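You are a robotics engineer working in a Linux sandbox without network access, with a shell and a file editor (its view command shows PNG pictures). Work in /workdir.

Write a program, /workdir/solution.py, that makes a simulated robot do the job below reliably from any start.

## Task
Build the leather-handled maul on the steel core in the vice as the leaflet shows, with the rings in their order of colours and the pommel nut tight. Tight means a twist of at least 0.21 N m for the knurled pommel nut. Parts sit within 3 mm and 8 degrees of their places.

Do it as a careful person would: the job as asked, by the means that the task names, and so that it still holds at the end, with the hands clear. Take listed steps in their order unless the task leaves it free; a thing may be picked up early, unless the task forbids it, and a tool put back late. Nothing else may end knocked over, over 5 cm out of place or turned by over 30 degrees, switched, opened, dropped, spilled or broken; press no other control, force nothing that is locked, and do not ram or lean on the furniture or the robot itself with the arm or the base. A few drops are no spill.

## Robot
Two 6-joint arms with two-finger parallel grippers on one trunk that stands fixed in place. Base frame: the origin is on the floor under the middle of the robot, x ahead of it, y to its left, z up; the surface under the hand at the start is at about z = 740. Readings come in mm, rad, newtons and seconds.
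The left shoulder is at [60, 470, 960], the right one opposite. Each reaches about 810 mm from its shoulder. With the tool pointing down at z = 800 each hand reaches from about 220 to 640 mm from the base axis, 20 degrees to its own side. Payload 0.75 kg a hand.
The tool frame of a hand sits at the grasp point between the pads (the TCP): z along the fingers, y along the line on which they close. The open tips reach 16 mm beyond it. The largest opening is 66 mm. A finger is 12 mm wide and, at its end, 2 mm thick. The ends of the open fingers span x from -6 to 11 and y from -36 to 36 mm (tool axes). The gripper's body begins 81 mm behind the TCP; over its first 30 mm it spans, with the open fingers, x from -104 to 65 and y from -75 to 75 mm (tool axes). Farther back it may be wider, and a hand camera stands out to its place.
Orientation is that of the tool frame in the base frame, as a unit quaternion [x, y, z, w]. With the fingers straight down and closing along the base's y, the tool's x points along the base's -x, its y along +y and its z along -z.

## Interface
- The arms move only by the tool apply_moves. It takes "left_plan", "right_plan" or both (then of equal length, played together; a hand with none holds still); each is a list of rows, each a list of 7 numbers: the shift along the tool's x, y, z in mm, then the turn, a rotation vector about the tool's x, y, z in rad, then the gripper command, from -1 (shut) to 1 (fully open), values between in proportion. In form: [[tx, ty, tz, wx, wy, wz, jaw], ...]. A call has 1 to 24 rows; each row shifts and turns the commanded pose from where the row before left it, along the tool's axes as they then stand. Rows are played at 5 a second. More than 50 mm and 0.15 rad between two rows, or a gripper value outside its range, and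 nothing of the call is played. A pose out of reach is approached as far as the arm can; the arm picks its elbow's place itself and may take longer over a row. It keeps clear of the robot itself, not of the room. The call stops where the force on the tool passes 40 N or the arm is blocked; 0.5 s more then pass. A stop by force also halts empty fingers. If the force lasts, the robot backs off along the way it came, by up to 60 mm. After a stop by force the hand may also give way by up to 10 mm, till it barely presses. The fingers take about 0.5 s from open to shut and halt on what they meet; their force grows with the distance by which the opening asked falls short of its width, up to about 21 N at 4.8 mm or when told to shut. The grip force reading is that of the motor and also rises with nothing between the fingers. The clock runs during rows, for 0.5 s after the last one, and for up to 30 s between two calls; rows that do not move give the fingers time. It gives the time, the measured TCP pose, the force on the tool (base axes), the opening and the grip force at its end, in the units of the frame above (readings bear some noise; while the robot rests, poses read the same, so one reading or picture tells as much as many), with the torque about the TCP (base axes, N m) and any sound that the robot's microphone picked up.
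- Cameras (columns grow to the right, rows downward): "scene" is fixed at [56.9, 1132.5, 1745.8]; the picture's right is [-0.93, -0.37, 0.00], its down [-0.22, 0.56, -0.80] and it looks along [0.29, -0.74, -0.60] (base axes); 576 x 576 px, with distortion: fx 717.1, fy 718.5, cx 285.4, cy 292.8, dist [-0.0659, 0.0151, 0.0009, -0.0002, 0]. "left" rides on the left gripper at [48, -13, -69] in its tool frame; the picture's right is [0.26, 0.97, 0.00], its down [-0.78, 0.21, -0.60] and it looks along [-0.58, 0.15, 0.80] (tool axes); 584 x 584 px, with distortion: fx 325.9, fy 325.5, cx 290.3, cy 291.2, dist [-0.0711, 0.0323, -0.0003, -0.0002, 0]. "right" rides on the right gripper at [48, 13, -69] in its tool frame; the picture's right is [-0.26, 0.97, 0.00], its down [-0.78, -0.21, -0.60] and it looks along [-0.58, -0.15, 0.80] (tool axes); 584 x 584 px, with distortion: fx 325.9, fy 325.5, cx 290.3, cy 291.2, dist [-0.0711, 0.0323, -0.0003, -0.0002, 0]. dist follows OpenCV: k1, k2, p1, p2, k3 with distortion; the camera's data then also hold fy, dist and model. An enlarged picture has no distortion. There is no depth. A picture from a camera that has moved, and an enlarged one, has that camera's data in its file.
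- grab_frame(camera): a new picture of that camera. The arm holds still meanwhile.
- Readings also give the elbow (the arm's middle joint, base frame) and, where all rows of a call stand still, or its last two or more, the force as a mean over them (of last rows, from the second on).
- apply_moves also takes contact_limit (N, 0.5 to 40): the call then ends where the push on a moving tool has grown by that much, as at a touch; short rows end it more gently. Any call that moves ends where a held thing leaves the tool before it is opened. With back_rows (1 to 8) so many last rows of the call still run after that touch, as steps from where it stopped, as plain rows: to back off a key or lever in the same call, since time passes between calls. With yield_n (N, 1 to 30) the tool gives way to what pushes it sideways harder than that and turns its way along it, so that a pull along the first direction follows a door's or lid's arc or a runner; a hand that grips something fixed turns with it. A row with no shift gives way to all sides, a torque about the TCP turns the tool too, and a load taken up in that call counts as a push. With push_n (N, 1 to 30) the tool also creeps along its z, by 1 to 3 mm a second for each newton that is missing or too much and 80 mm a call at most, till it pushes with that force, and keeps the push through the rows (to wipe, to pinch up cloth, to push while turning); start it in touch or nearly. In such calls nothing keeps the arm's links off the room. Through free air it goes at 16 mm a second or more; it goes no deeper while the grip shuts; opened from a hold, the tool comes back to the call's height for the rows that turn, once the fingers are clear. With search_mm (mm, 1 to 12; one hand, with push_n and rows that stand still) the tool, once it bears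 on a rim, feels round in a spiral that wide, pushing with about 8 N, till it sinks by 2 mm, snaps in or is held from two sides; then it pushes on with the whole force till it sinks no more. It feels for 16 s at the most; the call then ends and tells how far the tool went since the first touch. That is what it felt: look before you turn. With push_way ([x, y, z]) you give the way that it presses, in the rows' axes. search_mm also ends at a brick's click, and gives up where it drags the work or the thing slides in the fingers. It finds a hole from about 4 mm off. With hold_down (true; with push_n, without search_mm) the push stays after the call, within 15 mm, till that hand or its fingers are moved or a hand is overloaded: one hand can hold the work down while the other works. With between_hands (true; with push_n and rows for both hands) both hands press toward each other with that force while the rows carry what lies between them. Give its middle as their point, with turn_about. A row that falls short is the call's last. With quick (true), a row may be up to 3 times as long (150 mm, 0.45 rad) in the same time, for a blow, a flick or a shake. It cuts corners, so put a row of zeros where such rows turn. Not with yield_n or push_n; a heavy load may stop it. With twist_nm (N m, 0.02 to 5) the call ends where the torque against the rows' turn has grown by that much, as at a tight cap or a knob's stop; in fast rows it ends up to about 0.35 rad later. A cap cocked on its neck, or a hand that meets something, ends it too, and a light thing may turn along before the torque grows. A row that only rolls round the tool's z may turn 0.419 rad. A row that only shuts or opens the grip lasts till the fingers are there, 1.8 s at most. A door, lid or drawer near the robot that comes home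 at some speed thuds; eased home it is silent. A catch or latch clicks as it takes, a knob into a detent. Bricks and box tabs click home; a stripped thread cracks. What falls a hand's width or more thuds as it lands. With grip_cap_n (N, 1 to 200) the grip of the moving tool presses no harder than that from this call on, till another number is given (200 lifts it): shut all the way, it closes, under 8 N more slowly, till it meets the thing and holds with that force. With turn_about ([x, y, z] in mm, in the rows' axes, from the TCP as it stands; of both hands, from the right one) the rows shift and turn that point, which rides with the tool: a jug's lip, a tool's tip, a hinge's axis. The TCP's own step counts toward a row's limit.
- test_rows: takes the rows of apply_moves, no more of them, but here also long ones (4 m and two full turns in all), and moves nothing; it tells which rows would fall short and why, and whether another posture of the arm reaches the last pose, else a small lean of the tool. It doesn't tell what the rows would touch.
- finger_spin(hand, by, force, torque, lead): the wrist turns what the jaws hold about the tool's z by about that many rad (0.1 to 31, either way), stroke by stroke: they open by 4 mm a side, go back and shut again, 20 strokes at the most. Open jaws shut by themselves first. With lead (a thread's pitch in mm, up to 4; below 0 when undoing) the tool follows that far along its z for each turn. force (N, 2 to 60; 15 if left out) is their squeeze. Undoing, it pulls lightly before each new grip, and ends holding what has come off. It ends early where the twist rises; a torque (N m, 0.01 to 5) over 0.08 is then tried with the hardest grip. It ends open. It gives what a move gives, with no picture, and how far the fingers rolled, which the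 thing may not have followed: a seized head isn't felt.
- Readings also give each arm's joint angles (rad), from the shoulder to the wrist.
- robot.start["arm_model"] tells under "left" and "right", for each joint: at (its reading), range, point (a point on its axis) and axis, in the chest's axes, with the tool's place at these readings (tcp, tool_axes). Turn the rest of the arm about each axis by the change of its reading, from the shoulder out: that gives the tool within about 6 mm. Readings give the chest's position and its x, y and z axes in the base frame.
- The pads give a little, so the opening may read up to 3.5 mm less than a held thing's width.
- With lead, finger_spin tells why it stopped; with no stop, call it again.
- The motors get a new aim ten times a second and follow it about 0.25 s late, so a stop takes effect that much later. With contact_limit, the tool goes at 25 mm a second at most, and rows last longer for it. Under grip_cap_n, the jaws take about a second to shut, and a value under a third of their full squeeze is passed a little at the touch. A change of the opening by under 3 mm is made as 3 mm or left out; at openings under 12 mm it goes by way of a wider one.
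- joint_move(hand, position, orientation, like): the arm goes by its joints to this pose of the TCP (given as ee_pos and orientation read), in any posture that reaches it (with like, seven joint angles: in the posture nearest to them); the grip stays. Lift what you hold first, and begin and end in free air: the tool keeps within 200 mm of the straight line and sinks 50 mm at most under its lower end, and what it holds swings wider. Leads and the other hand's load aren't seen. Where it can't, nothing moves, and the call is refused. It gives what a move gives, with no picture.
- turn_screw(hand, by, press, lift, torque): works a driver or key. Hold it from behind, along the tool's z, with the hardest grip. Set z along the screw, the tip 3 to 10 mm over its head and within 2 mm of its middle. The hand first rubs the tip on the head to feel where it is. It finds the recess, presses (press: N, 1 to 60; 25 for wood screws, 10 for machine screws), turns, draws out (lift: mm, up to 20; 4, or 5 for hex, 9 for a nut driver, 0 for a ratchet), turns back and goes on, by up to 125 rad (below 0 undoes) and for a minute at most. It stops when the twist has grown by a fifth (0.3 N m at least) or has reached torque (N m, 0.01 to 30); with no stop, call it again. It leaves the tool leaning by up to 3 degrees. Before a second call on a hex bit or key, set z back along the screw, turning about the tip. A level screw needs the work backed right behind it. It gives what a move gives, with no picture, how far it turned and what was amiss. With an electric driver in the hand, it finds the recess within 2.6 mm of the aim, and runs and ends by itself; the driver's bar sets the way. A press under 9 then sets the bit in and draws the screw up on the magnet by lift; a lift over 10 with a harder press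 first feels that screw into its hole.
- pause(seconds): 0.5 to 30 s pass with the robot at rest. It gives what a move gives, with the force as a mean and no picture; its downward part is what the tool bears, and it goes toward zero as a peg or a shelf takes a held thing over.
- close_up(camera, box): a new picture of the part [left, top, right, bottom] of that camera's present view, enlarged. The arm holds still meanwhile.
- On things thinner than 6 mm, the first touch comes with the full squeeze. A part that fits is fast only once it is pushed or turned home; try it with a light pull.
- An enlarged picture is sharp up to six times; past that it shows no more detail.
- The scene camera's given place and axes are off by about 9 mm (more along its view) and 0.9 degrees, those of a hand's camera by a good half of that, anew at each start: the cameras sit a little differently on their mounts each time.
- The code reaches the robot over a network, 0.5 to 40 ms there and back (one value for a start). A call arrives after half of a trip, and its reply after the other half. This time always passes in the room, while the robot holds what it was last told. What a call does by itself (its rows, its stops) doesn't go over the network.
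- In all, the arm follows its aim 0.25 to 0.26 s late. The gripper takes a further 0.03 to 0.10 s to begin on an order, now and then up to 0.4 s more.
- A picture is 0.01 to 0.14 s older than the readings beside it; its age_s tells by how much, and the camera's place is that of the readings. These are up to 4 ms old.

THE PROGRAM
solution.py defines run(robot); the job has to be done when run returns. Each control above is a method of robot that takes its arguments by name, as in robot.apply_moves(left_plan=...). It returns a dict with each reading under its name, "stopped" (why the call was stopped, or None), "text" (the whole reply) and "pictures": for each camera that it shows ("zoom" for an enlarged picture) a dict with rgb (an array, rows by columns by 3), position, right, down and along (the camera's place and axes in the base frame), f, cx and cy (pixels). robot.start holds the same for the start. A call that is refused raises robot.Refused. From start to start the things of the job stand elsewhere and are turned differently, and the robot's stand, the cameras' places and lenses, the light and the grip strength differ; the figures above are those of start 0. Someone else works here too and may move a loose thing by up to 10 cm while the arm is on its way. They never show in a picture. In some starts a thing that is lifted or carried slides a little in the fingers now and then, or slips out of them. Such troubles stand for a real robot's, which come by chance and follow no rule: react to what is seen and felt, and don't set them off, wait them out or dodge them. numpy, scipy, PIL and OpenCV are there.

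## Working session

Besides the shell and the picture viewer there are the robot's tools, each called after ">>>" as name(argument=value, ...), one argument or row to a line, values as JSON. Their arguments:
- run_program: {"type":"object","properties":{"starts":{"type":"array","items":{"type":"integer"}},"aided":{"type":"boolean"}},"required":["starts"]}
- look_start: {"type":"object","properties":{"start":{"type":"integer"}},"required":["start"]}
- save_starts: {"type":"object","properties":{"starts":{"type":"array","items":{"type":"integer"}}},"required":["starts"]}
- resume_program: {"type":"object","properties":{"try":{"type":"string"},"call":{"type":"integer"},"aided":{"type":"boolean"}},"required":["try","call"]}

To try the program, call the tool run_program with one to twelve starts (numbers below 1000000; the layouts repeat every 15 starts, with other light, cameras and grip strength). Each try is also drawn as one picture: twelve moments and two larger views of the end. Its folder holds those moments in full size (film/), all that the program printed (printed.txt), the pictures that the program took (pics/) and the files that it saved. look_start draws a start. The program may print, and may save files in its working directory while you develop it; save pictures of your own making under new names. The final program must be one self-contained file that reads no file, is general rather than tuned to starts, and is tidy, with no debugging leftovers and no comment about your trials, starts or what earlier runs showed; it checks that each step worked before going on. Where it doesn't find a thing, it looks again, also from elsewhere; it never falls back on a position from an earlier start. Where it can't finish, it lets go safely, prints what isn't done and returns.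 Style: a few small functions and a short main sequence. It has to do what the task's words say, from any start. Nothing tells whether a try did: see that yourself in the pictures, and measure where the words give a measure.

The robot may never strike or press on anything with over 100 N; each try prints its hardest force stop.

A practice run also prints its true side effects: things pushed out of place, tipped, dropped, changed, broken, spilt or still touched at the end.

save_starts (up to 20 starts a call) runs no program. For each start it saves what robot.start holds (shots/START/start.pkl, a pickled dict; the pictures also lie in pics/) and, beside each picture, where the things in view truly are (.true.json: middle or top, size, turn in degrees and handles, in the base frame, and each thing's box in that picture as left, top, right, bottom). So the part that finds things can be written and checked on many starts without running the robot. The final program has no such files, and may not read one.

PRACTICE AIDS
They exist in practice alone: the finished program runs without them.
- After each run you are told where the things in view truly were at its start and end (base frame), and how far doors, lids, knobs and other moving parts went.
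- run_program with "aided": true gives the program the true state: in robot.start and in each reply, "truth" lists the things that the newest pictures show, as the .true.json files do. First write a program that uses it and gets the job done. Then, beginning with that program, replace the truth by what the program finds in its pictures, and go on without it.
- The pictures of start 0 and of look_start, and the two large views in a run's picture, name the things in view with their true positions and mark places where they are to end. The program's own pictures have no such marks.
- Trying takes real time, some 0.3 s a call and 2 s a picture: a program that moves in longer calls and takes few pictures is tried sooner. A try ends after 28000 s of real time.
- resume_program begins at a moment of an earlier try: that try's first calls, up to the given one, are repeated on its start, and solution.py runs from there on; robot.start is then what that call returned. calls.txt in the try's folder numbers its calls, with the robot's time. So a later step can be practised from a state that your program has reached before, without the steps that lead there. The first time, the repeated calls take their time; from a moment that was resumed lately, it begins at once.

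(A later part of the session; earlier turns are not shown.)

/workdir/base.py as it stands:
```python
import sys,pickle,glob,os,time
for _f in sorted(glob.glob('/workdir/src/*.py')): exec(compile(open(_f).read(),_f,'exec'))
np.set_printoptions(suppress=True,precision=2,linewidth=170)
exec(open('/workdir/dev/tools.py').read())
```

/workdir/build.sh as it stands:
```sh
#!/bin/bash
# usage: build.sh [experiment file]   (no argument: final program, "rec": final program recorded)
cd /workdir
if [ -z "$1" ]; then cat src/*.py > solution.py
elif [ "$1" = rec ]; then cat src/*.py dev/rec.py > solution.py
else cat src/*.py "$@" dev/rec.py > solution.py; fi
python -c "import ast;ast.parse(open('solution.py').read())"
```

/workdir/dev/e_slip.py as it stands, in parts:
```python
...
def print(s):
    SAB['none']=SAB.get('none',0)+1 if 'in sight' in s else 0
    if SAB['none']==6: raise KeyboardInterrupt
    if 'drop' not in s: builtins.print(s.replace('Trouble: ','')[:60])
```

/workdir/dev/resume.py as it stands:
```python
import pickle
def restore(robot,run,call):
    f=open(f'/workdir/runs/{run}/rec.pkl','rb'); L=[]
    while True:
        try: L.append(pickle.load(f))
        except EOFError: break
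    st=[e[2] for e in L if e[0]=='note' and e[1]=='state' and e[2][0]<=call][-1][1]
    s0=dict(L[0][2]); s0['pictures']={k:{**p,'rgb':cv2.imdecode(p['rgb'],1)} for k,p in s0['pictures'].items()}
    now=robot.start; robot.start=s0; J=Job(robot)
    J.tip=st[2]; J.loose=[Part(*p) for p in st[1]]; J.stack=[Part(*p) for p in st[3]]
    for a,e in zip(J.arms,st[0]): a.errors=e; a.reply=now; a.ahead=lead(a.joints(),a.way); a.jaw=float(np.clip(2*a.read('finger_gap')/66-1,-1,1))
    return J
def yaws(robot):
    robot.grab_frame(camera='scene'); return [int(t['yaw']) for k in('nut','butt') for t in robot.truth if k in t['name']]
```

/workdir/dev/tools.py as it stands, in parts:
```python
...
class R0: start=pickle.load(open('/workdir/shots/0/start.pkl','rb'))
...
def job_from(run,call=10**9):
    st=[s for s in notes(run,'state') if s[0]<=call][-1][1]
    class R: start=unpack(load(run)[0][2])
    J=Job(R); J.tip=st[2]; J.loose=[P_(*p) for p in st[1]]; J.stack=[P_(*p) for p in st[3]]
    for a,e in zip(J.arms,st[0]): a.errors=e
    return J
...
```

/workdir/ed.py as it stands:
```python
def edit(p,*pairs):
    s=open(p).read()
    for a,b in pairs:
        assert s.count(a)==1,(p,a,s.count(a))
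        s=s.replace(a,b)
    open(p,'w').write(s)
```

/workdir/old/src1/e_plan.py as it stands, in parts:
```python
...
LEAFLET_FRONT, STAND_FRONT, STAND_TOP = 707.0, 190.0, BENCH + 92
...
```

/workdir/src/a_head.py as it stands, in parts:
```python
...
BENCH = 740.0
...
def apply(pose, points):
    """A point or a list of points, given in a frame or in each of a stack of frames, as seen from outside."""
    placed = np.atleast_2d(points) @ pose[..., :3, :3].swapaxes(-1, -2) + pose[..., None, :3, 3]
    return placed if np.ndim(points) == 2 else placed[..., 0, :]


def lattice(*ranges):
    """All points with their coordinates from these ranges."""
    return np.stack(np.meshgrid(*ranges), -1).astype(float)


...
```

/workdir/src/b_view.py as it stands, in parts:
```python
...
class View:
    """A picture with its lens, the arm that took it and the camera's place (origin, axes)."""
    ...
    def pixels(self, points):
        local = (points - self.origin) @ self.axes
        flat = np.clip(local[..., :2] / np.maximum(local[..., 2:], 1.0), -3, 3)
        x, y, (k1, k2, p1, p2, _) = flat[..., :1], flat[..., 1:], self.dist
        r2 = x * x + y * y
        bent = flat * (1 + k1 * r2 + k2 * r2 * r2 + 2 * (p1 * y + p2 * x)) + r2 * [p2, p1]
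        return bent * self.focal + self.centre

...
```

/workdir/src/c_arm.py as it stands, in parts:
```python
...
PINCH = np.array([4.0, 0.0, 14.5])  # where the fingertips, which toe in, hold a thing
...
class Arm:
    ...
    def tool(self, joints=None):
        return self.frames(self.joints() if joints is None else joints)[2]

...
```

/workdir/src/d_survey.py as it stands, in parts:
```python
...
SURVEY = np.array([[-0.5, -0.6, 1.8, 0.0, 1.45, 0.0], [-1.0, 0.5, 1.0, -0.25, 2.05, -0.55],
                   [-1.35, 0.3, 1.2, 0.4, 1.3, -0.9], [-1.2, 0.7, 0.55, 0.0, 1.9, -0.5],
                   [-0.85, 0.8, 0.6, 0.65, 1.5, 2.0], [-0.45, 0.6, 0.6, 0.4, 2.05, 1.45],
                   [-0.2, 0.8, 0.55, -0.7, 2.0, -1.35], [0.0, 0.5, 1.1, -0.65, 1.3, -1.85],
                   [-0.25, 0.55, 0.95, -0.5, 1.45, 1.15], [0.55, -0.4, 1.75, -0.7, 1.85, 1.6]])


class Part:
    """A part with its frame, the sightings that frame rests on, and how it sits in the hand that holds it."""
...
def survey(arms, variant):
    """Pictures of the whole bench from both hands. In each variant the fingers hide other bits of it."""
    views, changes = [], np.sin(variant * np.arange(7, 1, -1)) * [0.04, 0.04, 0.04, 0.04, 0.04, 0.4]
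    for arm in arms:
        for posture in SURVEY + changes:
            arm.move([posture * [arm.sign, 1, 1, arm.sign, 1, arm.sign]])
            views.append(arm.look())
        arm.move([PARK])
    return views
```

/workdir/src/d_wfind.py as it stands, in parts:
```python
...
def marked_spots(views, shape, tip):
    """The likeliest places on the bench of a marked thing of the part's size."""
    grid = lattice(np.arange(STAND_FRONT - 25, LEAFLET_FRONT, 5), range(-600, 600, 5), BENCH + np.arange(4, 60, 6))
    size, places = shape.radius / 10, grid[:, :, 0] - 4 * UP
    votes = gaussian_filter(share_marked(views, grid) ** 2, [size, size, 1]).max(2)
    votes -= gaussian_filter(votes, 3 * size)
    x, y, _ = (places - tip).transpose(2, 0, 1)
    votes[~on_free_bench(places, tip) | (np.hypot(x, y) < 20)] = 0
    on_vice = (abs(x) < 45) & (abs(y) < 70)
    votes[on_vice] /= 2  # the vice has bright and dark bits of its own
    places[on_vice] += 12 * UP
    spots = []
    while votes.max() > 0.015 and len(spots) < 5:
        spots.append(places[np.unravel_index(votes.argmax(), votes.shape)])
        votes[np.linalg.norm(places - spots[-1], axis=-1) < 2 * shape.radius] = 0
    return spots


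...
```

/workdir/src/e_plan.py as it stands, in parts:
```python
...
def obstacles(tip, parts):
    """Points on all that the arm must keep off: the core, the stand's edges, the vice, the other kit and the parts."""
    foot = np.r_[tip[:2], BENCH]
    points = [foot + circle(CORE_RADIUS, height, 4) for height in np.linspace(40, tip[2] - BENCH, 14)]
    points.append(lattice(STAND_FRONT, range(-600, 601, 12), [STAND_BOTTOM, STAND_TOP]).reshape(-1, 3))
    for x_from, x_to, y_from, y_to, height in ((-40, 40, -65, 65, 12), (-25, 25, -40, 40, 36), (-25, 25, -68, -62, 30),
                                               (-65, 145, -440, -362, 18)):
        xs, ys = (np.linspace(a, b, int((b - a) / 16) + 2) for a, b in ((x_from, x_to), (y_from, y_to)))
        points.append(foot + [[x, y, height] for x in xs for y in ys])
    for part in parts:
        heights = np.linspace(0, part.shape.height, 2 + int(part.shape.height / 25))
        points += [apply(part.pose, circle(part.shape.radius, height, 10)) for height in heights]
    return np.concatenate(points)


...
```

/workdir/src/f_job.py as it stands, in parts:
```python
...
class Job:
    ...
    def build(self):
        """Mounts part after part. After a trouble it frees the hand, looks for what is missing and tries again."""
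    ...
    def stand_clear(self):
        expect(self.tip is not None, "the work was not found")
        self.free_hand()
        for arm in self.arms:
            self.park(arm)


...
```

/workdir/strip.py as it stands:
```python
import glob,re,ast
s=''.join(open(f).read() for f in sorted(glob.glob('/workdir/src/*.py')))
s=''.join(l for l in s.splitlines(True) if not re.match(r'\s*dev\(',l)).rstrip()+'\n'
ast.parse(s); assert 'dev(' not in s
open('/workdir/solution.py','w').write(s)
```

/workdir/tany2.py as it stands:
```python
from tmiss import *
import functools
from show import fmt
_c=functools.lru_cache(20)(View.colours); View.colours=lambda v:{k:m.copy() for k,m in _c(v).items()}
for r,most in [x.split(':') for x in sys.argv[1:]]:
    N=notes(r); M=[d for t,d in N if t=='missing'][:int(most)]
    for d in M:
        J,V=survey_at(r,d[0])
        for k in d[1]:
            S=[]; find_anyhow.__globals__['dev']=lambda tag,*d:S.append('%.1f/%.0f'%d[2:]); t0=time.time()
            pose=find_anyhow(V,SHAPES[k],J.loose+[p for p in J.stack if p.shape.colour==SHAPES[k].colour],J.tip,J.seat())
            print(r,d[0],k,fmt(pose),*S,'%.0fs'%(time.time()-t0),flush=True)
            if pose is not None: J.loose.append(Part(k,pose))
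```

View /workdir/runs/057_start304/film.png

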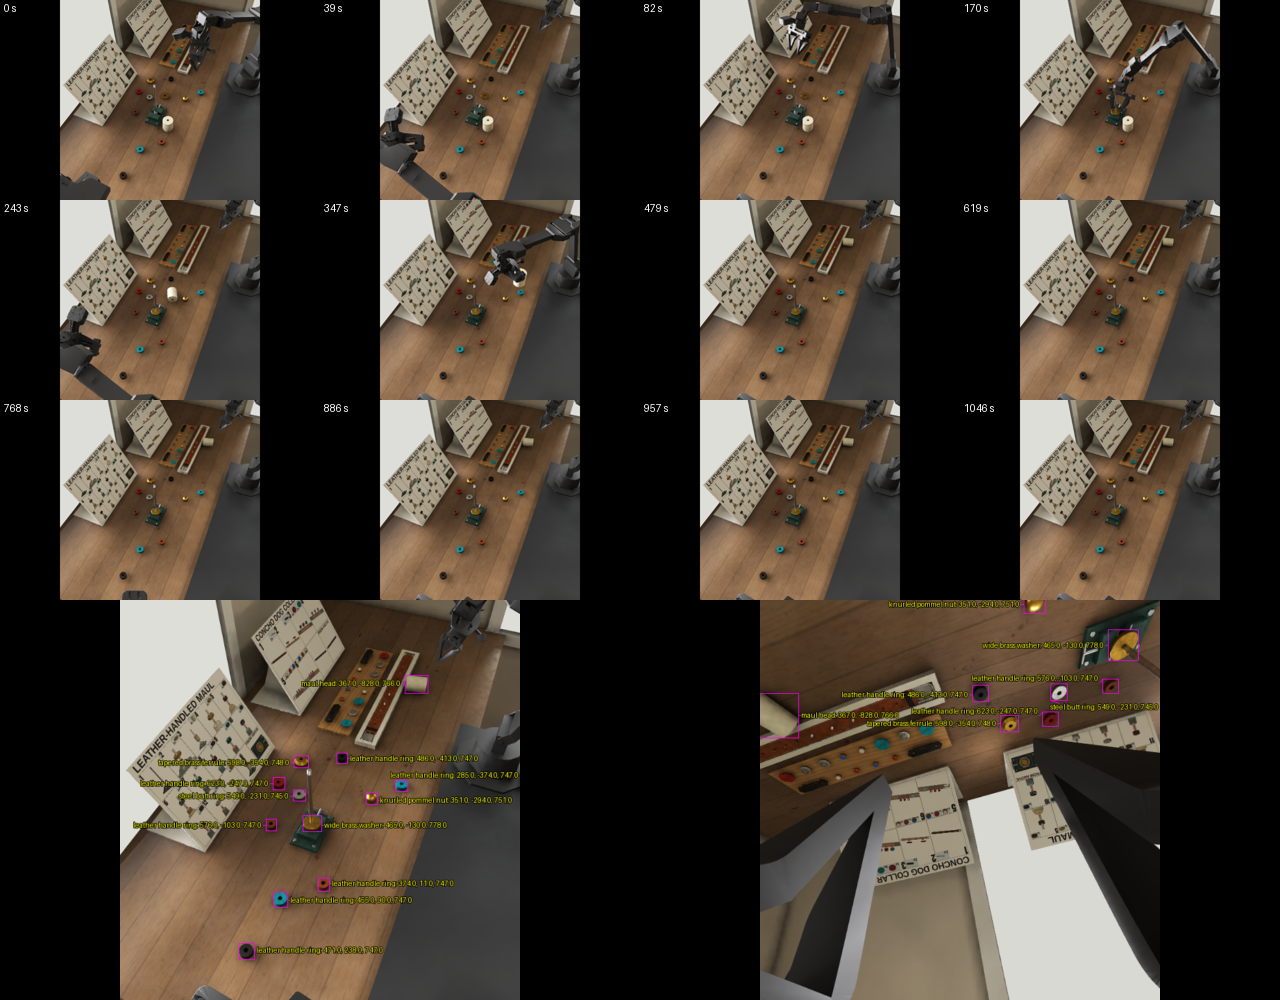

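```bash
cd /workdir && python - <<'E'
from ed import edit
edit('src/d_wfind.py',
("    grid = lattice(np.arange(STAND_FRONT - 25, LEAFLET_FRONT, 5), range(-600, 600, 5), BENCH + np.arange(4, 60, 6))\n",
 "    grid = lattice(np.arange(STAND_FRONT - 25, LEAFLET_FRONT, 5), tip[1] + np.arange(-900, 540, 5),\n                   BENCH + np.arange(4, 60, 6))\n"))
edit('src/e_plan.py',("(-65, 145, -440, -362, 18)):","(-65, 145, -440, -362, 18), (-60, -30, -900, -440, 18)):"))
E
python tany2.py 057_start304:7 2>&1 | grep -v Warn | tail -6
cat > t3.py <<'E'
from base import *
J=job_from('048_start128',10**9)
for a in J.arms: a.errors=a.errors*0
pic=R0.start['pictures']
for variant,sw in ((0,0),(1,0),(2,0),(1,.5)):
    ch=np.sin(variant*np.arange(7,1,-1))*[.04,.04,.04,.04,.04,.4]+[sw,0,0,0,0,0]
    g=lattice([200,280,360,500,640],range(-1000,701,100),760)[:,:,0]; n=0
    for a in J.arms:
        for p in SURVEY+ch:
            v=View(pic[a.side],a,p*[a.sign,1,1,a.sign,1,a.sign]); u=v.pixels(g)
            n=n+((u>10)&(u<574)).all(-1)*(((g-v.origin)@v.axes[:,2])>50)*(np.linalg.norm(g-v.origin,axis=-1)<750)
    print(variant,sw); print(n.T)
E
python t3.py 2>&1 | grep -v Warn
```

```text
057_start304 210 head None 1.6/5 1.5/5 1.5/5 1.2/2 1.4/3 1.3/1 1.3/3 17s
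057_start304 260 head None 1.5/5 1.2/2 1.1/2 1.2/3 1.2/3 1.2/1 1.3/3 18s
057_start304 310 head None 1.2/5 1.4/5 1.3/2 1.3/5 1.1/3 1.3/1 1.4/4 17s
057_start304 360 head None 1.3/4 1.2/2 1.1/5 1.3/5 1.2/7 1.3/1 1.2/2 18s
057_start304 410 head None 1.5/5 1.2/3 1.3/4 1.2/2 1.5/3 1.2/1 1.2/4 22s
057_start304 460 head None 1.4/4 1.2/3 1.4/5 1.5/3 1.2/5 1.3/1 1.1/3 18s
0 0
[[ 0  0  0  1  1  4  4  5  7 12 10 12  7  5  4  4  1  1]
 [ 0  0  0  1  1  4  5  9 11 14 18 14 11  9  5  5  1  1]
 [ 0  0  0  1  2  5  7 11 16 18 20 18 15 11  7  6  2  1]
 [ 0  0  0  0  4  6  8 13 15 19 20 19 15 13  8  6  4  0]
 [ 0  0  0  1  3  6  8 13 15 17 16 17 15 12  8  6  3  0]]
1 0
[[ 0  0  0  0  1  2  5  7  8  9 13  9  8  7  5  2  1  0]
 [ 0  0  0  0  1  4  8  8 11 16 16 16 11  8  8  4  1  0]
 [ 0  0  0  0  2  6  8  9 13 17 20 17 14  9  8  6  2  0]
 [ 0  0  0  0  2  5  8 11 16 17 20 17 16 11  8  5  2  0]
 [ 0  0  0  1  2  5  5 10 13 17 16 17 13 10  5  5  3  1]]
2 0
[[ 0  0  1  1  2  3  3  3  4  8 10  7  4  3  3  3  2  1]
 [ 0  0  0  1  3  4  4  6  7  9 12 10  8  6  4  4  3  1]
 [ 0  0  0  2  4  5  5  9 10 14 18 14 10  8  5  5  4  2]
 [ 0  0  0  3  5  6 11 13 14 18 20 18 14 13 10  6  5  3]
 [ 0  0  0  2  5  6 11 13 15 17 16 17 15 13 11  6  5  2]]
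1 0.5
[[ 0  0  0  1  2  3  3  3  4  4  2  3  4  3  3  3  2  1]
 [ 0  0  0  2  4  5  4  5  4  5  4  5  4  5  4  5  4  3]
 [ 0  0  2  4  4  5  5  5  6  6  4  6  6  5  5  5  4  4]
 [ 1  1  5  5  5  6  8 10 10 10  6 10 10 10  8  6  5  5]
 [ 1  2  5  5  6  8 10 11 13 11 10 11 13 11 10  8  6  5]]
```

```bash
cd /workdir && cat > t3.py <<'E'
from base import *
J=job_from('048_start128',10**9)
for a in J.arms: a.errors=a.errors*0
pic=R0.start['pictures']
for r in(1.4,-1.4):
  OUT=np.array([[0.25,-0.3,1.75,0,1.75,r*.8],[0.2,0.5,0.95,0,1.75,r*1.3],[0.2,0.15,1.25,0,1.9,r]])
  for variant in(3,4):
    ch=np.sin(variant*np.arange(7,1,-1))*[.04,.04,.04,.04,.04,.4]
    g=lattice([200,280,360,500,640],range(-1000,701,100),760)[:,:,0]; n=0
    for a in J.arms:
        for p in OUT+ch:
            v=View(pic[a.side],a,p*[a.sign,1,1,a.sign,1,a.sign]); u=v.pixels(g)
            n=n+((u>10)&(u<574)).all(-1)*(((g-v.origin)@v.axes[:,2])>50)*(np.linalg.norm(g-v.origin,axis=-1)<750)
    print(r,variant,[apply(a.tool(p*[a.sign,1,1,a.sign,1,a.sign]),PINCH).round().tolist() for p in np.r_[SURVEY[-1:],OUT]+ch]); print(n.T[[0,2,4]])
E
python t3.py 2>&1 | grep -v Warn
```

```text
1.4 3 [[249.0, -436.0, 1138.0], [234.0, -520.0, 1073.0], [470.0, -567.0, 1056.0], [347.0, -538.0, 1105.0]]
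[[0 0 0 0 1 3 3 3 3 3 2 3 3 3 3 3 1 0]
 [0 0 0 2 3 3 3 3 3 3 6 3 3 3 3 3 3 2]
 [0 0 0 2 3 3 3 3 3 3 2 3 3 3 3 3 3 2]]
1.4 4 [[255.0, -435.0, 1135.0], [242.0, -520.0, 1070.0], [479.0, -561.0, 1055.0], [355.0, -535.0, 1102.0]]
[[0 0 0 0 1 3 3 3 3 3 4 3 3 3 3 3 1 0]
 [0 0 0 0 3 3 3 3 3 3 6 3 3 3 3 3 3 0]
 [0 0 0 0 1 3 3 3 3 3 2 3 3 3 3 3 1 0]]
-1.4 3 [[249.0, -436.0, 1138.0], [237.0, -513.0, 1073.0], [473.0, -560.0, 1056.0], [349.0, -530.0, 1105.0]]
[[3 3 3 3 3 3 2 0 0 0 0 0 0 0 2 3 3 3]
 [3 3 3 3 3 3 1 0 0 0 0 0 0 0 1 3 3 3]
 [0 0 0 1 0 0 0 0 0 0 0 0 0 0 0 0 0 1]]
-1.4 4 [[255.0, -435.0, 1135.0], [241.0, -513.0, 1071.0], [478.0, -553.0, 1055.0], [353.0, -527.0, 1103.0]]
[[3 3 3 3 3 3 0 0 0 0 0 0 0 0 0 3 3 3]
 [3 3 3 3 3 3 1 0 0 0 0 0 0 0 1 3 3 3]
 [2 3 3 3 3 0 0 0 0 0 0 0 0 0 0 0 3 3]]
```

```bash
cd /workdir && python - <<'E'
from ed import edit
edit('src/d_survey.py',
("[0.55, -0.4, 1.75, -0.7, 1.85, 1.6]])\n","[0.55, -0.4, 1.75, -0.7, 1.85, 1.6]])\nOUTWARD = np.array([[0.25, -0.3, 1.75, 0.0, 1.75, -1.1], [0.2, 0.5, 0.95, 0.0, 1.75, -1.8],\n                    [0.2, 0.15, 1.25, 0.0, 1.9, -1.4]])\n"),
('''    """Pictures of the whole bench from both hands. In each variant the fingers hide other bits of it."""''',
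 '''    """Pictures of the bench from both hands. In each variant the fingers hide other bits; later ones take in its ends."""'''),
("for posture in SURVEY + changes:","for posture in (SURVEY if variant < 3 else np.r_[SURVEY, OUTWARD]) + changes:"))
edit('src/d_survey.py',('''"""Pictures of the bench from both hands. In each variant the fingers hide other bits; later ones take in its ends."""''','''"""Pictures of the bench from both hands. Each variant has views of its own; later ones take in its far ends."""'''))
E
cat > dev/x.py <<'E'
def run(robot):
    J=restore(robot,'057_start304',312); fm=J.find_missing; J.find_missing=lambda v:fm(v+3); sl=J.slide_on
    def once(): sl(); raise SystemError
    J.slide_on=once
    try: J.build()
    except SystemError: pass
    J.stand_clear(); print(len(J.stack))
E
./build.sh dev/resume.py dev/x.py; sed -n 308,315p runs/057_start304/calls.txt | tr '\n' ';'
```

```text
308 700.6 s apply_moves;309 700.6 s grab_frame;310 703.8 s apply_moves;311 707.3 s pause;312 707.4 s grab_frame;313 728.3 s pause;314 728.4 s grab_frame;315 730.3 s apply_moves;
```

>>> resume_program(
  try="057_start304",
  call=313,
  aided=true,
)

```text
start 304: the program ran to its end; ended at 1099 s after 168 calls; force stops 0; side effects: none; picture: runs/058_start304/film.png
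truly, at the start (base frame, mm): wide brass washer middle [471.0, -274.0, 744.0], turned 51.0 degrees; maul head middle [378.0, -83.0, 775.0], turned -91.0 degrees; tapered brass ferrule middle [598.0, -354.0, 748.0], turned 166.0 degrees; leather handle ring middle [374.0, 11.0, 747.0], turned 60.0 degrees; leather handle ring middle [471.0, 238.0, 747.0], turned 162.0 degrees; leather handle ring middle [285.0, -374.0, 747.0], turned 52.0 degrees; leather handle ring middle [623.0, -247.0, 747.0], turned -59.0 degrees; leather handle ring middle [455.0, 90.0, 747.0], turned -97.0 degrees; leather handle ring middle [486.0, -413.0, 747.0], turned 111.0 degrees; leather handle ring middle [576.0, -103.0, 747.0], turned -98.0 degrees; steel butt ring middle [549.0, -231.0, 745.0], turned -39.0 degrees; knurled pommel nut middle [352.0, -294.0, 751.0], turned 48.0 degrees
truly, at the end (base frame, mm): wide brass washer middle [465.0, -130.0, 778.0], turned 73.0 degrees; maul head middle [465.0, -130.0, 818.0], turned -115.0 degrees; tapered brass ferrule middle [598.0, -354.0, 748.0], turned 166.0 degrees; leather handle ring middle [374.0, 11.0, 747.0], turned 60.0 degrees; leather handle ring middle [471.0, 238.0, 747.0], turned 162.0 degrees; leather handle ring middle [285.0, -374.0, 747.0], turned 52.0 degrees; leather handle ring middle [623.0, -247.0, 747.0], turned -59.0 degrees; leather handle ring middle [455.0, 90.0, 747.0], turned -97.0 degrees; leather handle ring middle [486.0, -413.0, 747.0], turned 111.0 degrees; leather handle ring middle [576.0, -103.0, 747.0], turned -98.0 degrees; steel butt ring middle [549.0, -231.0, 745.0], turned -39.0 degrees; knurled pommel nut middle [351.0, -294.0, 751.0], turned 48.0 degrees
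Trouble: no head is in sight.
2
```

```bash
cd /workdir && (python tplan.py 0 1 2 3 4 5 6 7 > /tmp/p1.txt 2>&1 & python tplan.py 8 9 10 11 12 13 14 > /tmp/p2.txt 2>&1; wait); cat /tmp/p1.txt /tmp/p2.txt | grep -v Warn | cut -c1-200; python strip.py; awk 'length>120' solution.py; wc -l solution.py
```

```text
0 | 2.5l50 1.4l50 1.8r50 0.9l40 0.5l20 0.0l20 0.7l20 1.7l40 0.7l40 0.1l20 0.6l20 1.7l30 5s
1 [teal  1.8 [540 101]->[330  30] 0] | 3.0l50 1.1l50 1.0l50 0.8l40 0.7l30 0.3l20 1.0l30 1.0l30 1.4l30 1.3l40 1.3l30 [nut 0.9 [628 -45]->[330 150] 0] 0.9l40 16s
2 | 2.5l50 1.3l50 1.0l46 0.9r40 0.1l30 1.0l30 0.7r30 1.3l46 1.7r46 0.7l30 0.1r30 0.8l30 5s
3 | 2.1l50 1.2l50 1.1r40 0.7l40 0.4l40 0.1r30 0.4r20 0.7l40 0.6r20 0.6r40 0.6r46 2.0l46 4s
4 | 2.5r50 1.2r50 1.1r46 1.1r50 0.8r30 0.3r30 0.0r20 1.0r30 1.4l50 1.4r40 0.2r20 1.0r40 4s
5 | 2.3r50 1.5l50 1.0r40 0.5l40 0.6l30 0.7l40 0.8r40 0.7r40 0.7l40 0.6l46 0.6r46 1.1r46 6s
6 | 2.1l50 1.2l50 1.0r46 0.7l40 0.1r30 0.6l40 0.4r20 0.8l40 0.6l40 0.7r46 0.2r30 0.9r46 4s
7 | 4.0l50 1.1r50 1.1r40 1.0r50 0.9r30 0.1r30 0.1r20 1.4l50 0.9r30 0.6r40 1.4r40 0.5r30 5s
8 | 2.1r50 1.1l50 2.3l40 0.7r40 0.7r40 0.1r30 0.7l40 0.7l30 0.8r30 0.7r40 0.4l40 0.9r50 4s
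9 | 2.4l50 1.2l50 0.9r40 0.7l40 0.5l30 0.6l30 0.5r30 4.4r30 1.2r46 1.2l30 0.6l40 0.8r50 5s
10 | 3.5r50 1.1r50 1.2r40 0.9r40 0.7r30 0.1r20 0.8r40 1.5l50 0.8r40 1.5l50 0.5r20 0.8r20 4s
11 | 2.3r50 1.1r50 7.2r50 1.1r40 0.8r30 1.0r30 1.4l50 2.2l50 0.9r40 0.6r40 0.3r20 0.7r20 4s
12 | 2.6l50 1.2l50 1.1l40 1.9l50 0.2l30 0.1l20 1.4l30 [teal  0.1 [631 -83]->[370 150] 0] 0.9l30 0.8l40 [brown 0.0 [ 535 -110]->[350  29] 0] 0.2l20 0.5l20 1.2l30 10s
13 | 2.3l50 1.1l50 1.0l40 0.7l40 0.6l40 0.6l40 0.5r30 0.6l40 0.6l46 0.3r30 0.6r46 0.8r30 4s
14 | 4.0l50 1.2r50 1.0r50 0.9r50 0.9r30 0.0r30 1.3l50 0.1r20 0.9r30 0.0r20 0.1r20 0.9r40 4s
1295 solution.py
```

>>> run_program(
  starts=[400,401,402,403,404],
)

```text
start 400: the program ran to its end; ended at 1322 s after 592 calls; force stops 0; side effects: none; picture: runs/059_start400/film.png
truly, at the start (base frame, mm): wide brass washer middle [320.0, -202.0, 744.0], turned 174.0 degrees; maul head middle [532.0, -239.0, 775.0], turned -41.0 degrees; tapered brass ferrule middle [394.0, -203.0, 748.0], turned -158.0 degrees; leather handle ring middle [616.0, -56.0, 747.0], turned 173.0 degrees; leather handle ring middle [489.0, 68.0, 747.0], turned 71.0 degrees; leather handle ring middle [502.0, 1.0, 747.0], turned 87.0 degrees; leather handle ring middle [379.0, 162.0, 747.0], turned -96.0 degrees; leather handle ring middle [542.0, 128.0, 747.0], turned -111.0 degrees; leather handle ring middle [440.0, -359.0, 747.0], turned 123.0 degrees; leather handle ring middle [568.0, -4.0, 747.0], turned -123.0 degrees; steel butt ring middle [383.0, -89.0, 745.0], turned -59.0 degrees; knurled pommel nut middle [521.0, -332.0, 751.0], turned 173.0 degrees
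truly, at the end (base frame, mm): wide brass washer middle [465.0, -130.0, 778.0], turned -137.0 degrees; maul head middle [465.0, -130.0, 818.0], turned -96.0 degrees; tapered brass ferrule middle [465.0, -130.0, 861.0], turned -96.0 degrees; leather handle ring middle [465.0, -130.0, 876.0], turned -165.0 degrees; leather handle ring middle [465.0, -130.0, 890.0], turned 53.0 degrees; leather handle ring middle [465.0, -130.0, 904.0], turned 86.0 degrees; leather handle ring middle [465.0, -130.0, 918.0], turned -127.0 degrees; leather handle ring middle [465.0, -130.0, 932.0], turned -104.0 degrees; leather handle ring middle [465.0, -130.0, 946.0], turned 92.0 degrees; leather handle ring middle [466.0, -130.0, 959.0], turned -107.0 degrees; steel butt ring middle [465.0, -130.0, 971.0], turned -37.0 degrees; knurled pommel nut middle [465.0, -130.0, 988.0], turned 77.0 degrees
Trouble: the nut did not come up.
Trouble: the nut did not come up.
The nut took a twist of 0.33 N m.
The maul is built and its nut is tight.

start 401: the program ran to its end; ended at 1169 s after 488 calls; force stops 0; side effects: none; picture: runs/059_start401/film.png
truly, at the start (base frame, mm): wide brass washer middle [438.0, 93.0, 744.0], turned 149.0 degrees; maul head middle [337.0, -60.0, 775.0], turned -85.0 degrees; tapered brass ferrule middle [584.0, -62.0, 748.0], turned -47.0 degrees; leather handle ring middle [633.0, -211.0, 747.0], turned 37.0 degrees; leather handle ring middle [244.0, -35.0, 747.0], turned 161.0 degrees; leather handle ring middle [312.0, -215.0, 747.0], turned -13.0 degrees; leather handle ring middle [563.0, 188.0, 747.0], turned 81.0 degrees; leather handle ring middle [631.0, 23.0, 747.0], turned -16.0 degrees; leather handle ring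 middle [507.0, -345.0, 747.0], turned -68.0 degrees; leather handle ring middle [376.0, -203.0, 747.0], turned -9.0 degrees; steel butt ring middle [578.0, -414.0, 745.0], turned 88.0 degrees; knurled pommel nut middle [511.0, -268.0, 751.0], turned 82.0 degrees
truly, at the end (base frame, mm): wide brass washer middle [465.0, -130.0, 778.0], turned 119.0 degrees; maul head middle [465.0, -130.0, 818.0], turned -162.0 degrees; tapered brass ferrule middle [465.0, -130.0, 861.0], turned -59.0 degrees; leather handle ring middle [465.0, -130.0, 876.0], turned -6.0 degrees; leather handle ring middle [465.0, -130.0, 946.0], turned 81.0 degrees; leather handle ring middle [465.0, -130.0, 904.0], turned -69.0 degrees; leather handle ring middle [465.0, -130.0, 918.0], turned 21.0 degrees; leather handle ring middle [465.0, -130.0, 932.0], turned -25.0 degrees; leather handle ring middle [465.0, -130.0, 890.0], turned -95.0 degrees; leather handle ring middle [465.0, -130.0, 959.0], turned -17.0 degrees; steel butt ring middle [465.0, -130.0, 971.0], turned 117.0 degrees; knurled pommel nut middle [465.0, -130.0, 988.0], turned 27.0 degrees
Trouble: the head is not where it was.
The nut took a twist of 0.34 N m.
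The maul is built and its nut is tight.

start 402: the program ran to its end; ended at 1303 s after 567 calls; force stops 0; side effects: none; picture: runs/059_start402/film.png
truly, at the start (base frame, mm): wide brass washer middle [297.0, 158.0, 744.0], turned -33.0 degrees; maul head middle [544.0, 12.0, 775.0], turned 55.0 degrees; tapered brass ferrule middle [586.0, 194.0, 748.0], turned 157.0 degrees; leather handle ring middle [535.0, -110.0, 747.0], turned 82.0 degrees; leather handle ring middle [432.0, 275.0, 747.0], turned -97.0 degrees; leather handle ring middle [631.0, -83.0, 747.0], turned -50.0 degrees; leather handle ring middle [244.0, 303.0, 747.0], turned 31.0 degrees; leather handle ring middle [616.0, 311.0, 747.0], turned -107.0 degrees; leather handle ring middle [448.0, -29.0, 747.0], turned 111.0 degrees; leather handle ring middle [567.0, 128.0, 747.0], turned 17.0 degrees; steel butt ring middle [274.0, 6.0, 745.0], turned -139.0 degrees; knurled pommel nut middle [436.0, 57.0, 751.0], turned -163.0 degrees; dog collar middle [440.0, -462.0, 755.0], turned -90.0 degrees
truly, at the end (base frame, mm): wide brass washer middle [465.0, 170.0, 778.0], turned 74.0 degrees; maul head middle [465.0, 170.0, 818.0], turned 44.0 degrees; tapered brass ferrule middle [465.0, 170.0, 861.0], turned -148.0 degrees; leather handle ring middle [465.0, 170.0, 959.0], turned 124.0 degrees; leather handle ring middle [465.0, 170.0, 946.0], turned -99.0 degrees; leather handle ring middle [465.0, 170.0, 932.0], turned -46.0 degrees; leather handle ring middle [465.0, 170.0, 918.0], turned 111.0 degrees; leather handle ring middle [465.0, 170.0, 904.0], turned -126.0 degrees; leather handle ring middle [465.0, 170.0, 890.0], turned 107.0 degrees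; leather handle ring middle [465.0, 170.0, 876.0], turned 103.0 degrees; steel butt ring middle [465.0, 170.0, 971.0], turned -88.0 degrees; knurled pommel nut middle [465.0, 170.0, 988.0], turned 84.0 degrees; dog collar middle [440.0, -462.0, 755.0], turned -90.0 degrees
Trouble: the left hand stopped in row 11 (left hand): the held thing left the tool; the commanded pose is now the measured one.
Trouble: the right hand stopped in row 24 (right hand): the held thing left the tool; the commanded pose is now the measured one.
The nut took a twist of 0.39 N m.
The maul is built and its nut is tight.

start 403: the program ran to its end; ended at 1486 s after 654 calls; force stops 0; side effects: none; picture: runs/059_start403/film.png
truly, at the start (base frame, mm): wide brass washer middle [407.0, 106.0, 744.0], turned 49.0 degrees; maul head middle [533.0, 259.0, 775.0], turned 114.0 degrees; tapered brass ferrule middle [553.0, 55.0, 748.0], turned -20.0 degrees; leather handle ring middle [575.0, -112.0, 747.0], turned 107.0 degrees; leather handle ring middle [315.0, -80.0, 747.0], turned -2.0 degrees; leather handle ring middle [376.0, 201.0, 747.0], turned 82.0 degrees; leather handle ring middle [376.0, 12.0, 747.0], turned -56.0 degrees; leather handle ring middle [547.0, 161.0, 747.0], turned 157.0 degrees; leather handle ring middle [252.0, -187.0, 747.0], turned -37.0 degrees; leather handle ring middle [427.0, 235.0, 747.0], turned 93.0 degrees; steel butt ring middle [515.0, -318.0, 745.0], turned 13.0 degrees; knurled pommel nut middle [461.0, -158.0, 751.0], turned -103.0 degrees
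truly, at the end (base frame, mm): wide brass washer middle [465.0, -30.0, 778.0], turned -88.0 degrees; maul head middle [465.0, -30.0, 818.0], turned 88.0 degrees; tapered brass ferrule middle [465.0, -30.0, 861.0], turned -14.0 degrees; leather handle ring middle [465.0, -30.0, 959.0], turned 127.0 degrees; leather handle ring middle [465.0, -30.0, 890.0], turned 48.0 degrees; leather handle ring middle [465.0, -30.0, 932.0], turned 20.0 degrees; leather handle ring middle [465.0, -30.0, 918.0], turned -55.0 degrees; leather handle ring middle [465.0, -30.0, 904.0], turned 110.0 degrees; leather handle ring middle [465.0, -31.0, 945.0], turned 24.0 degrees; leather handle ring middle [465.0, -30.0, 876.0], turned 113.0 degrees; steel butt ring middle [465.0, -30.0, 971.0], turned 3.0 degrees; knurled pommel nut middle [465.0, -30.0, 988.0], turned -133.0 degrees
Trouble: the left hand stopped in row 7 (left hand): the held thing left the tool; the commanded pose is now the measured one.
Trouble: the nut cannot go on the core as it is held.
Trouble: the right hand stopped in row 17 (right hand): the held thing left the tool; the commanded pose is now the measured one.
The nut took a twist of 0.34 N m.
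The maul is built and its nut is tight.

start 404: the program ran to its end; ended at 1190 s after 510 calls; force stops 0; side effects: none; picture: runs/059_start404/film.png
truly, at the start (base frame, mm): wide brass washer middle [597.0, 96.0, 744.0], turned -107.0 degrees; maul head middle [582.0, -79.0, 775.0], turned -10.0 degrees; tapered brass ferrule middle [549.0, -337.0, 748.0], turned -37.0 degrees; leather handle ring middle [324.0, -46.0, 747.0], turned 122.0 degrees; leather handle ring middle [276.0, -196.0, 747.0], turned -144.0 degrees; leather handle ring middle [295.0, 39.0, 747.0], turned -35.0 degrees; leather handle ring middle [485.0, 165.0, 747.0], turned -46.0 degrees; leather handle ring middle [412.0, 103.0, 747.0], turned -109.0 degrees; leather handle ring middle [357.0, -228.0, 747.0], turned 45.0 degrees; leather handle ring middle [472.0, 32.0, 747.0], turned -69.0 degrees; steel butt ring middle [591.0, -240.0, 745.0], turned 39.0 degrees; knurled pommel nut middle [433.0, -259.0, 751.0], turned 178.0 degrees
truly, at the end (base frame, mm): wide brass washer middle [465.0, -130.0, 778.0], turned -166.0 degrees; maul head middle [465.0, -130.0, 818.0], turned -71.0 degrees; tapered brass ferrule middle [465.0, -130.0, 861.0], turned -6.0 degrees; leather handle ring middle [465.0, -130.0, 959.0], turned 81.0 degrees; leather handle ring middle [465.0, -130.0, 946.0], turned 148.0 degrees; leather handle ring middle [465.0, -130.0, 932.0], turned -61.0 degrees; leather handle ring middle [465.0, -130.0, 918.0], turned -45.0 degrees; leather handle ring middle [465.0, -130.0, 904.0], turned -127.0 degrees; leather handle ring middle [465.0, -130.0, 890.0], turned 94.0 degrees; leather handle ring middle [465.0, -130.0, 876.0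], turned -77.0 degrees; steel butt ring middle [465.0, -130.0, 971.0], turned 57.0 degrees; knurled pommel nut middle [465.0, -130.0, 988.0], turned 100.0 degrees
Trouble: the right hand stopped in row 12 (right hand): the held thing left the tool; the commanded pose is now the measured one.
The nut took a twist of 0.37 N m.
The maul is built and its nut is tight.
```

```bash
cd /workdir && cmp solution.py runs/059_start400/solution.py && echo same
```

```text
same
```

>>> run_program(
  starts=[405,406,407,408,409],
)

```text
start 405: the program ran to its end; ended at 1071 s after 425 calls; force stops 0; side effects: none; picture: runs/060_start405/film.png
truly, at the start (base frame, mm): wide brass washer middle [306.0, 114.0, 744.0], turned -59.0 degrees; maul head middle [439.0, 413.0, 775.0], turned -57.0 degrees; tapered brass ferrule middle [582.0, -34.0, 748.0], turned -111.0 degrees; leather handle ring middle [398.0, -26.0, 747.0], turned 73.0 degrees; leather handle ring middle [331.0, -34.0, 747.0], turned 64.0 degrees; leather handle ring middle [639.0, 68.0, 747.0], turned -12.0 degrees; leather handle ring middle [486.0, 289.0, 747.0], turned -86.0 degrees; leather handle ring middle [625.0, 275.0, 747.0], turned -153.0 degrees; leather handle ring middle [374.0, 268.0, 747.0], turned 91.0 degrees; leather handle ring middle [496.0, -56.0, 747.0], turned -60.0 degrees; steel butt ring middle [384.0, 61.0, 745.0], turned 169.0 degrees; knurled pommel nut middle [547.0, 134.0, 751.0], turned -38.0 degrees
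truly, at the end (base frame, mm): wide brass washer middle [465.0, 120.0, 778.0], turned 34.0 degrees; maul head middle [465.0, 120.0, 818.0], turned -9.0 degrees; tapered brass ferrule middle [465.0, 120.0, 861.0], turned -139.0 degrees; leather handle ring middle [465.0, 120.0, 959.0], turned 98.0 degrees; leather handle ring middle [465.0, 120.0, 890.0], turned 82.0 degrees; leather handle ring middle [465.0, 120.0, 932.0], turned -17.0 degrees; leather handle ring middle [465.0, 120.0, 918.0], turned -58.0 degrees; leather handle ring middle [465.0, 120.0, 904.0], turned -177.0 degrees; leather handle ring middle [465.0, 120.0, 945.0], turned 101.0 degrees; leather handle ring middle [465.0, 120.0, 876.0], turned -112.0 degrees; steel butt ring middle [465.0, 120.0, 971.0], turned 176.0 degrees; knurled pommel nut middle [465.0, 120.0, 988.0], turned -17.0 degrees; dog collar middle [440.0, -512.0, 755.0], turned -90.0 degrees
The nut took a twist of 0.35 N m.
The maul is built and its nut is tight.

start 406: the program ran to its end; ended at 1047 s after 436 calls; force stops 0; side effects: none; picture: runs/060_start406/film.png
truly, at the start (base frame, mm): wide brass washer middle [367.0, 208.0, 744.0], turned 120.0 degrees; maul head middle [463.0, 350.0, 775.0], turned -81.0 degrees; tapered brass ferrule middle [370.0, -83.0, 748.0], turned -142.0 degrees; leather handle ring middle [461.0, -103.0, 747.0], turned -51.0 degrees; leather handle ring middle [567.0, 393.0, 747.0], turned 90.0 degrees; leather handle ring middle [540.0, 101.0, 747.0], turned 168.0 degrees; leather handle ring middle [271.0, 242.0, 747.0], turned -169.0 degrees; leather handle ring middle [364.0, 374.0, 747.0], turned 55.0 degrees; leather handle ring middle [439.0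, 57.0, 747.0], turned 95.0 degrees; leather handle ring middle [612.0, 78.0, 747.0], turned -28.0 degrees; steel butt ring middle [561.0, 196.0, 745.0], turned -43.0 degrees; knurled pommel nut middle [628.0, -45.0, 751.0], turned -172.0 degrees; dog collar middle [440.0, -462.0, 755.0], turned -90.0 degrees
truly, at the end (base frame, mm): wide brass washer middle [465.0, 170.0, 778.0], turned 77.0 degrees; maul head middle [465.0, 170.0, 818.0], turned -53.0 degrees; tapered brass ferrule middle [465.0, 170.0, 861.0], turned -119.0 degrees; leather handle ring middle [465.0, 170.0, 876.0], turned 8.0 degrees; leather handle ring middle [465.0, 170.0, 890.0], turned 65.0 degrees; leather handle ring middle [465.0, 170.0, 904.0], turned 107.0 degrees; leather handle ring middle [465.0, 170.0, 918.0], turned -108.0 degrees; leather handle ring middle [465.0, 170.0, 932.0], turned 86.0 degrees; leather handle ring middle [465.0, 170.0, 946.0], turned 25.0 degrees; leather handle ring middle [465.0, 170.0, 959.0], turned 2.0 degrees; steel butt ring middle [465.0, 170.0, 971.0], turned 16.0 degrees; knurled pommel nut middle [465.0, 170.0, 988.0], turned -159.0 degrees; dog collar middle [440.0, -462.0, 755.0], turned -90.0 degrees
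The nut took a twist of 0.42 N m.
The maul is built and its nut is tight.

start 407: the program ran to its end; ended at 1314 s after 610 calls; force stops 0; side effects: none; picture: runs/060_start407/film.png
truly, at the start (base frame, mm): wide brass washer middle [374.0, 196.0, 744.0], turned -49.0 degrees; maul head middle [599.0, 221.0, 775.0], turned -80.0 degrees; tapered brass ferrule middle [307.0, 35.0, 748.0], turned -175.0 degrees; leather handle ring middle [249.0, -60.0, 747.0], turned -172.0 degrees; leather handle ring middle [570.0, 1.0, 747.0], turned -176.0 degrees; leather handle ring middle [626.0, 32.0, 747.0], turned -44.0 degrees; leather handle ring middle [466.0, -98.0, 747.0], turned -119.0 degrees; leather handle ring middle [293.0, 257.0, 747.0], turned 118.0 degrees; leather handle ring middle [321.0, -116.0, 747.0], turned -144.0 degrees; leather handle ring middle [466.0, 130.0, 747.0], turned -170.0 degrees; steel butt ring middle [565.0, -88.0, 745.0], turned 105.0 degrees; knurled pommel nut middle [384.0, -3.0, 751.0], turned -81.0 degrees
truly, at the end (base frame, mm): wide brass washer middle [465.0, 20.0, 778.0], turned -38.0 degrees; maul head middle [465.0, 20.0, 818.0], turned -98.0 degrees; tapered brass ferrule middle [465.0, 20.0, 861.0], turned -116.0 degrees; leather handle ring middle [465.0, 20.0, 876.0], turned -122.0 degrees; leather handle ring middle [465.0, 20.0, 945.0], turned 162.0 degrees; leather handle ring middle [465.0, 20.0, 932.0], turned -51.0 degrees; leather handle ring middle [465.0, 21.0, 918.0], turned -149.0 degrees; leather handle ring middle [465.0, 20.0, 904.0], turned 157.0 degrees; leather handle ring middle [465.0, 20.0, 890.0], turned -117.0 degrees; leather handle ring middle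 [465.0, 21.0, 959.0], turned -152.0 degrees; steel butt ring middle [465.0, 20.0, 971.0], turned 113.0 degrees; knurled pommel nut middle [465.0, 20.0, 988.0], turned -138.0 degrees
Trouble: the fingers did not close on the black ring.
The nut took a twist of 0.30 N m.
The maul is built and its nut is tight.

start 408: the program ran to its end; ended at 1276 s after 544 calls; force stops 0; side effects: none; picture: runs/060_start408/film.png
truly, at the start (base frame, mm): wide brass washer middle [347.0, 32.0, 744.0], turned 55.0 degrees; maul head middle [548.0, 182.0, 775.0], turned 135.0 degrees; tapered brass ferrule middle [449.0, -244.0, 748.0], turned 171.0 degrees; leather handle ring middle [392.0, -294.0, 747.0], turned -6.0 degrees; leather handle ring middle [341.0, -157.0, 747.0], turned -4.0 degrees; leather handle ring middle [585.0, -89.0, 747.0], turned -150.0 degrees; leather handle ring middle [521.0, -212.0, 747.0], turned 104.0 degrees; leather handle ring middle [467.0, 171.0, 747.0], turned 106.0 degrees; leather handle ring middle [540.0, -288.0, 747.0], turned -36.0 degrees; leather handle ring middle [479.0, 62.0, 747.0], turned 94.0 degrees; steel butt ring middle [434.0, -146.0, 745.0], turned -120.0 degrees; knurled pommel nut middle [550.0, 14.0, 751.0], turned 153.0 degrees
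truly, at the end (base frame, mm): wide brass washer middle [465.0, -30.0, 778.0], turned 69.0 degrees; maul head middle [465.0, -30.0, 818.0], turned 118.0 degrees; tapered brass ferrule middle [465.0, -30.0, 861.0], turned 133.0 degrees; leather handle ring middle [465.0, -30.0, 959.0], turned 40.0 degrees; leather handle ring middle [465.0, -30.0, 890.0], turned -5.0 degrees; leather handle ring middle [465.0, -30.0, 904.0], turned -141.0 degrees; leather handle ring middle [465.0, -30.0, 918.0], turned 124.0 degrees; leather handle ring middle [465.0, -30.0, 932.0], turned 56.0 degrees; leather handle ring middle [465.0, -30.0, 946.0], turned 36.0 degrees; leather handle ring middle [465.0, -30.0, 876.0], turned 133.0 degrees; steel butt ring middle [465.0, -30.0, 971.0], turned -143.0 degrees; knurled pommel nut middle [465.0, -30.0, 988.0], turned 141.0 degrees
Trouble: the fingers did not close on the black ring.
The nut took a twist of 0.32 N m.
The maul is built and its nut is tight.

start 409: the program ran to its end; ended at 1298 s after 571 calls; force stops 0; side effects: none; picture: runs/060_start409/film.png
truly, at the start (base frame, mm): wide brass washer middle [471.0, -274.0, 744.0], turned 51.0 degrees; maul head middle [378.0, -83.0, 775.0], turned -91.0 degrees; tapered brass ferrule middle [598.0, -354.0, 748.0], turned 166.0 degrees; leather handle ring middle [374.0, 11.0, 747.0], turned 60.0 degrees; leather handle ring middle [471.0, 238.0, 747.0], turned 162.0 degrees; leather handle ring middle [285.0, -374.0, 747.0], turned 52.0 degrees; leather handle ring middle [623.0, -247.0, 747.0], turned -59.0 degrees; leather handle ring middle [455.0, 90.0, 747.0], turned -97.0 degrees; leather handle ring middle [486.0, -413.0, 747.0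], turned 111.0 degrees; leather handle ring middle [576.0, -103.0, 747.0], turned -98.0 degrees; steel butt ring middle [549.0, -231.0, 745.0], turned -39.0 degrees; knurled pommel nut middle [352.0, -294.0, 751.0], turned 48.0 degrees
truly, at the end (base frame, mm): wide brass washer middle [465.0, -130.0, 778.0], turned 73.0 degrees; maul head middle [465.0, -130.0, 818.0], turned -95.0 degrees; tapered brass ferrule middle [465.0, -130.0, 861.0], turned -107.0 degrees; leather handle ring middle [465.0, -130.0, 876.0], turned 113.0 degrees; leather handle ring middle [465.0, -130.0, 945.0], turned 155.0 degrees; leather handle ring middle [465.0, -130.0, 932.0], turned 9.0 degrees; leather handle ring middle [465.0, -130.0, 918.0], turned -41.0 degrees; leather handle ring middle [465.0, -130.0, 904.0], turned -120.0 degrees; leather handle ring middle [465.0, -130.0, 890.0], turned 100.0 degrees; leather handle ring middle [465.0, -130.0, 959.0], turned -150.0 degrees; steel butt ring middle [465.0, -130.0, 971.0], turned -42.0 degrees; knurled pommel nut middle [465.0, -130.0, 988.0], turned -102.0 degrees
Trouble: the fingers did not close on the ferrule.
Trouble: the right hand stopped in row 6 (right hand): the held thing left the tool; the commanded pose is now the measured one.
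The nut took a twist of 0.29 N m.
The maul is built and its nut is tight.
```

```bash
cd /workdir && wc -l solution.py && md5sum solution.py && ls runs | tail -15 && ls runs/060_start409 | head -20
```

```text
1295 solution.py
0d898c7f73355df577560ab986bb7925  solution.py
057_start304
057_start305
057_start306
057_start307
058_start304
059_start400
059_start401
059_start402
059_start403
059_start404
060_start405
060_start406
060_start407
060_start408
060_start409
calls.txt
film
film.png
pics
printed.txt
solution.py
```

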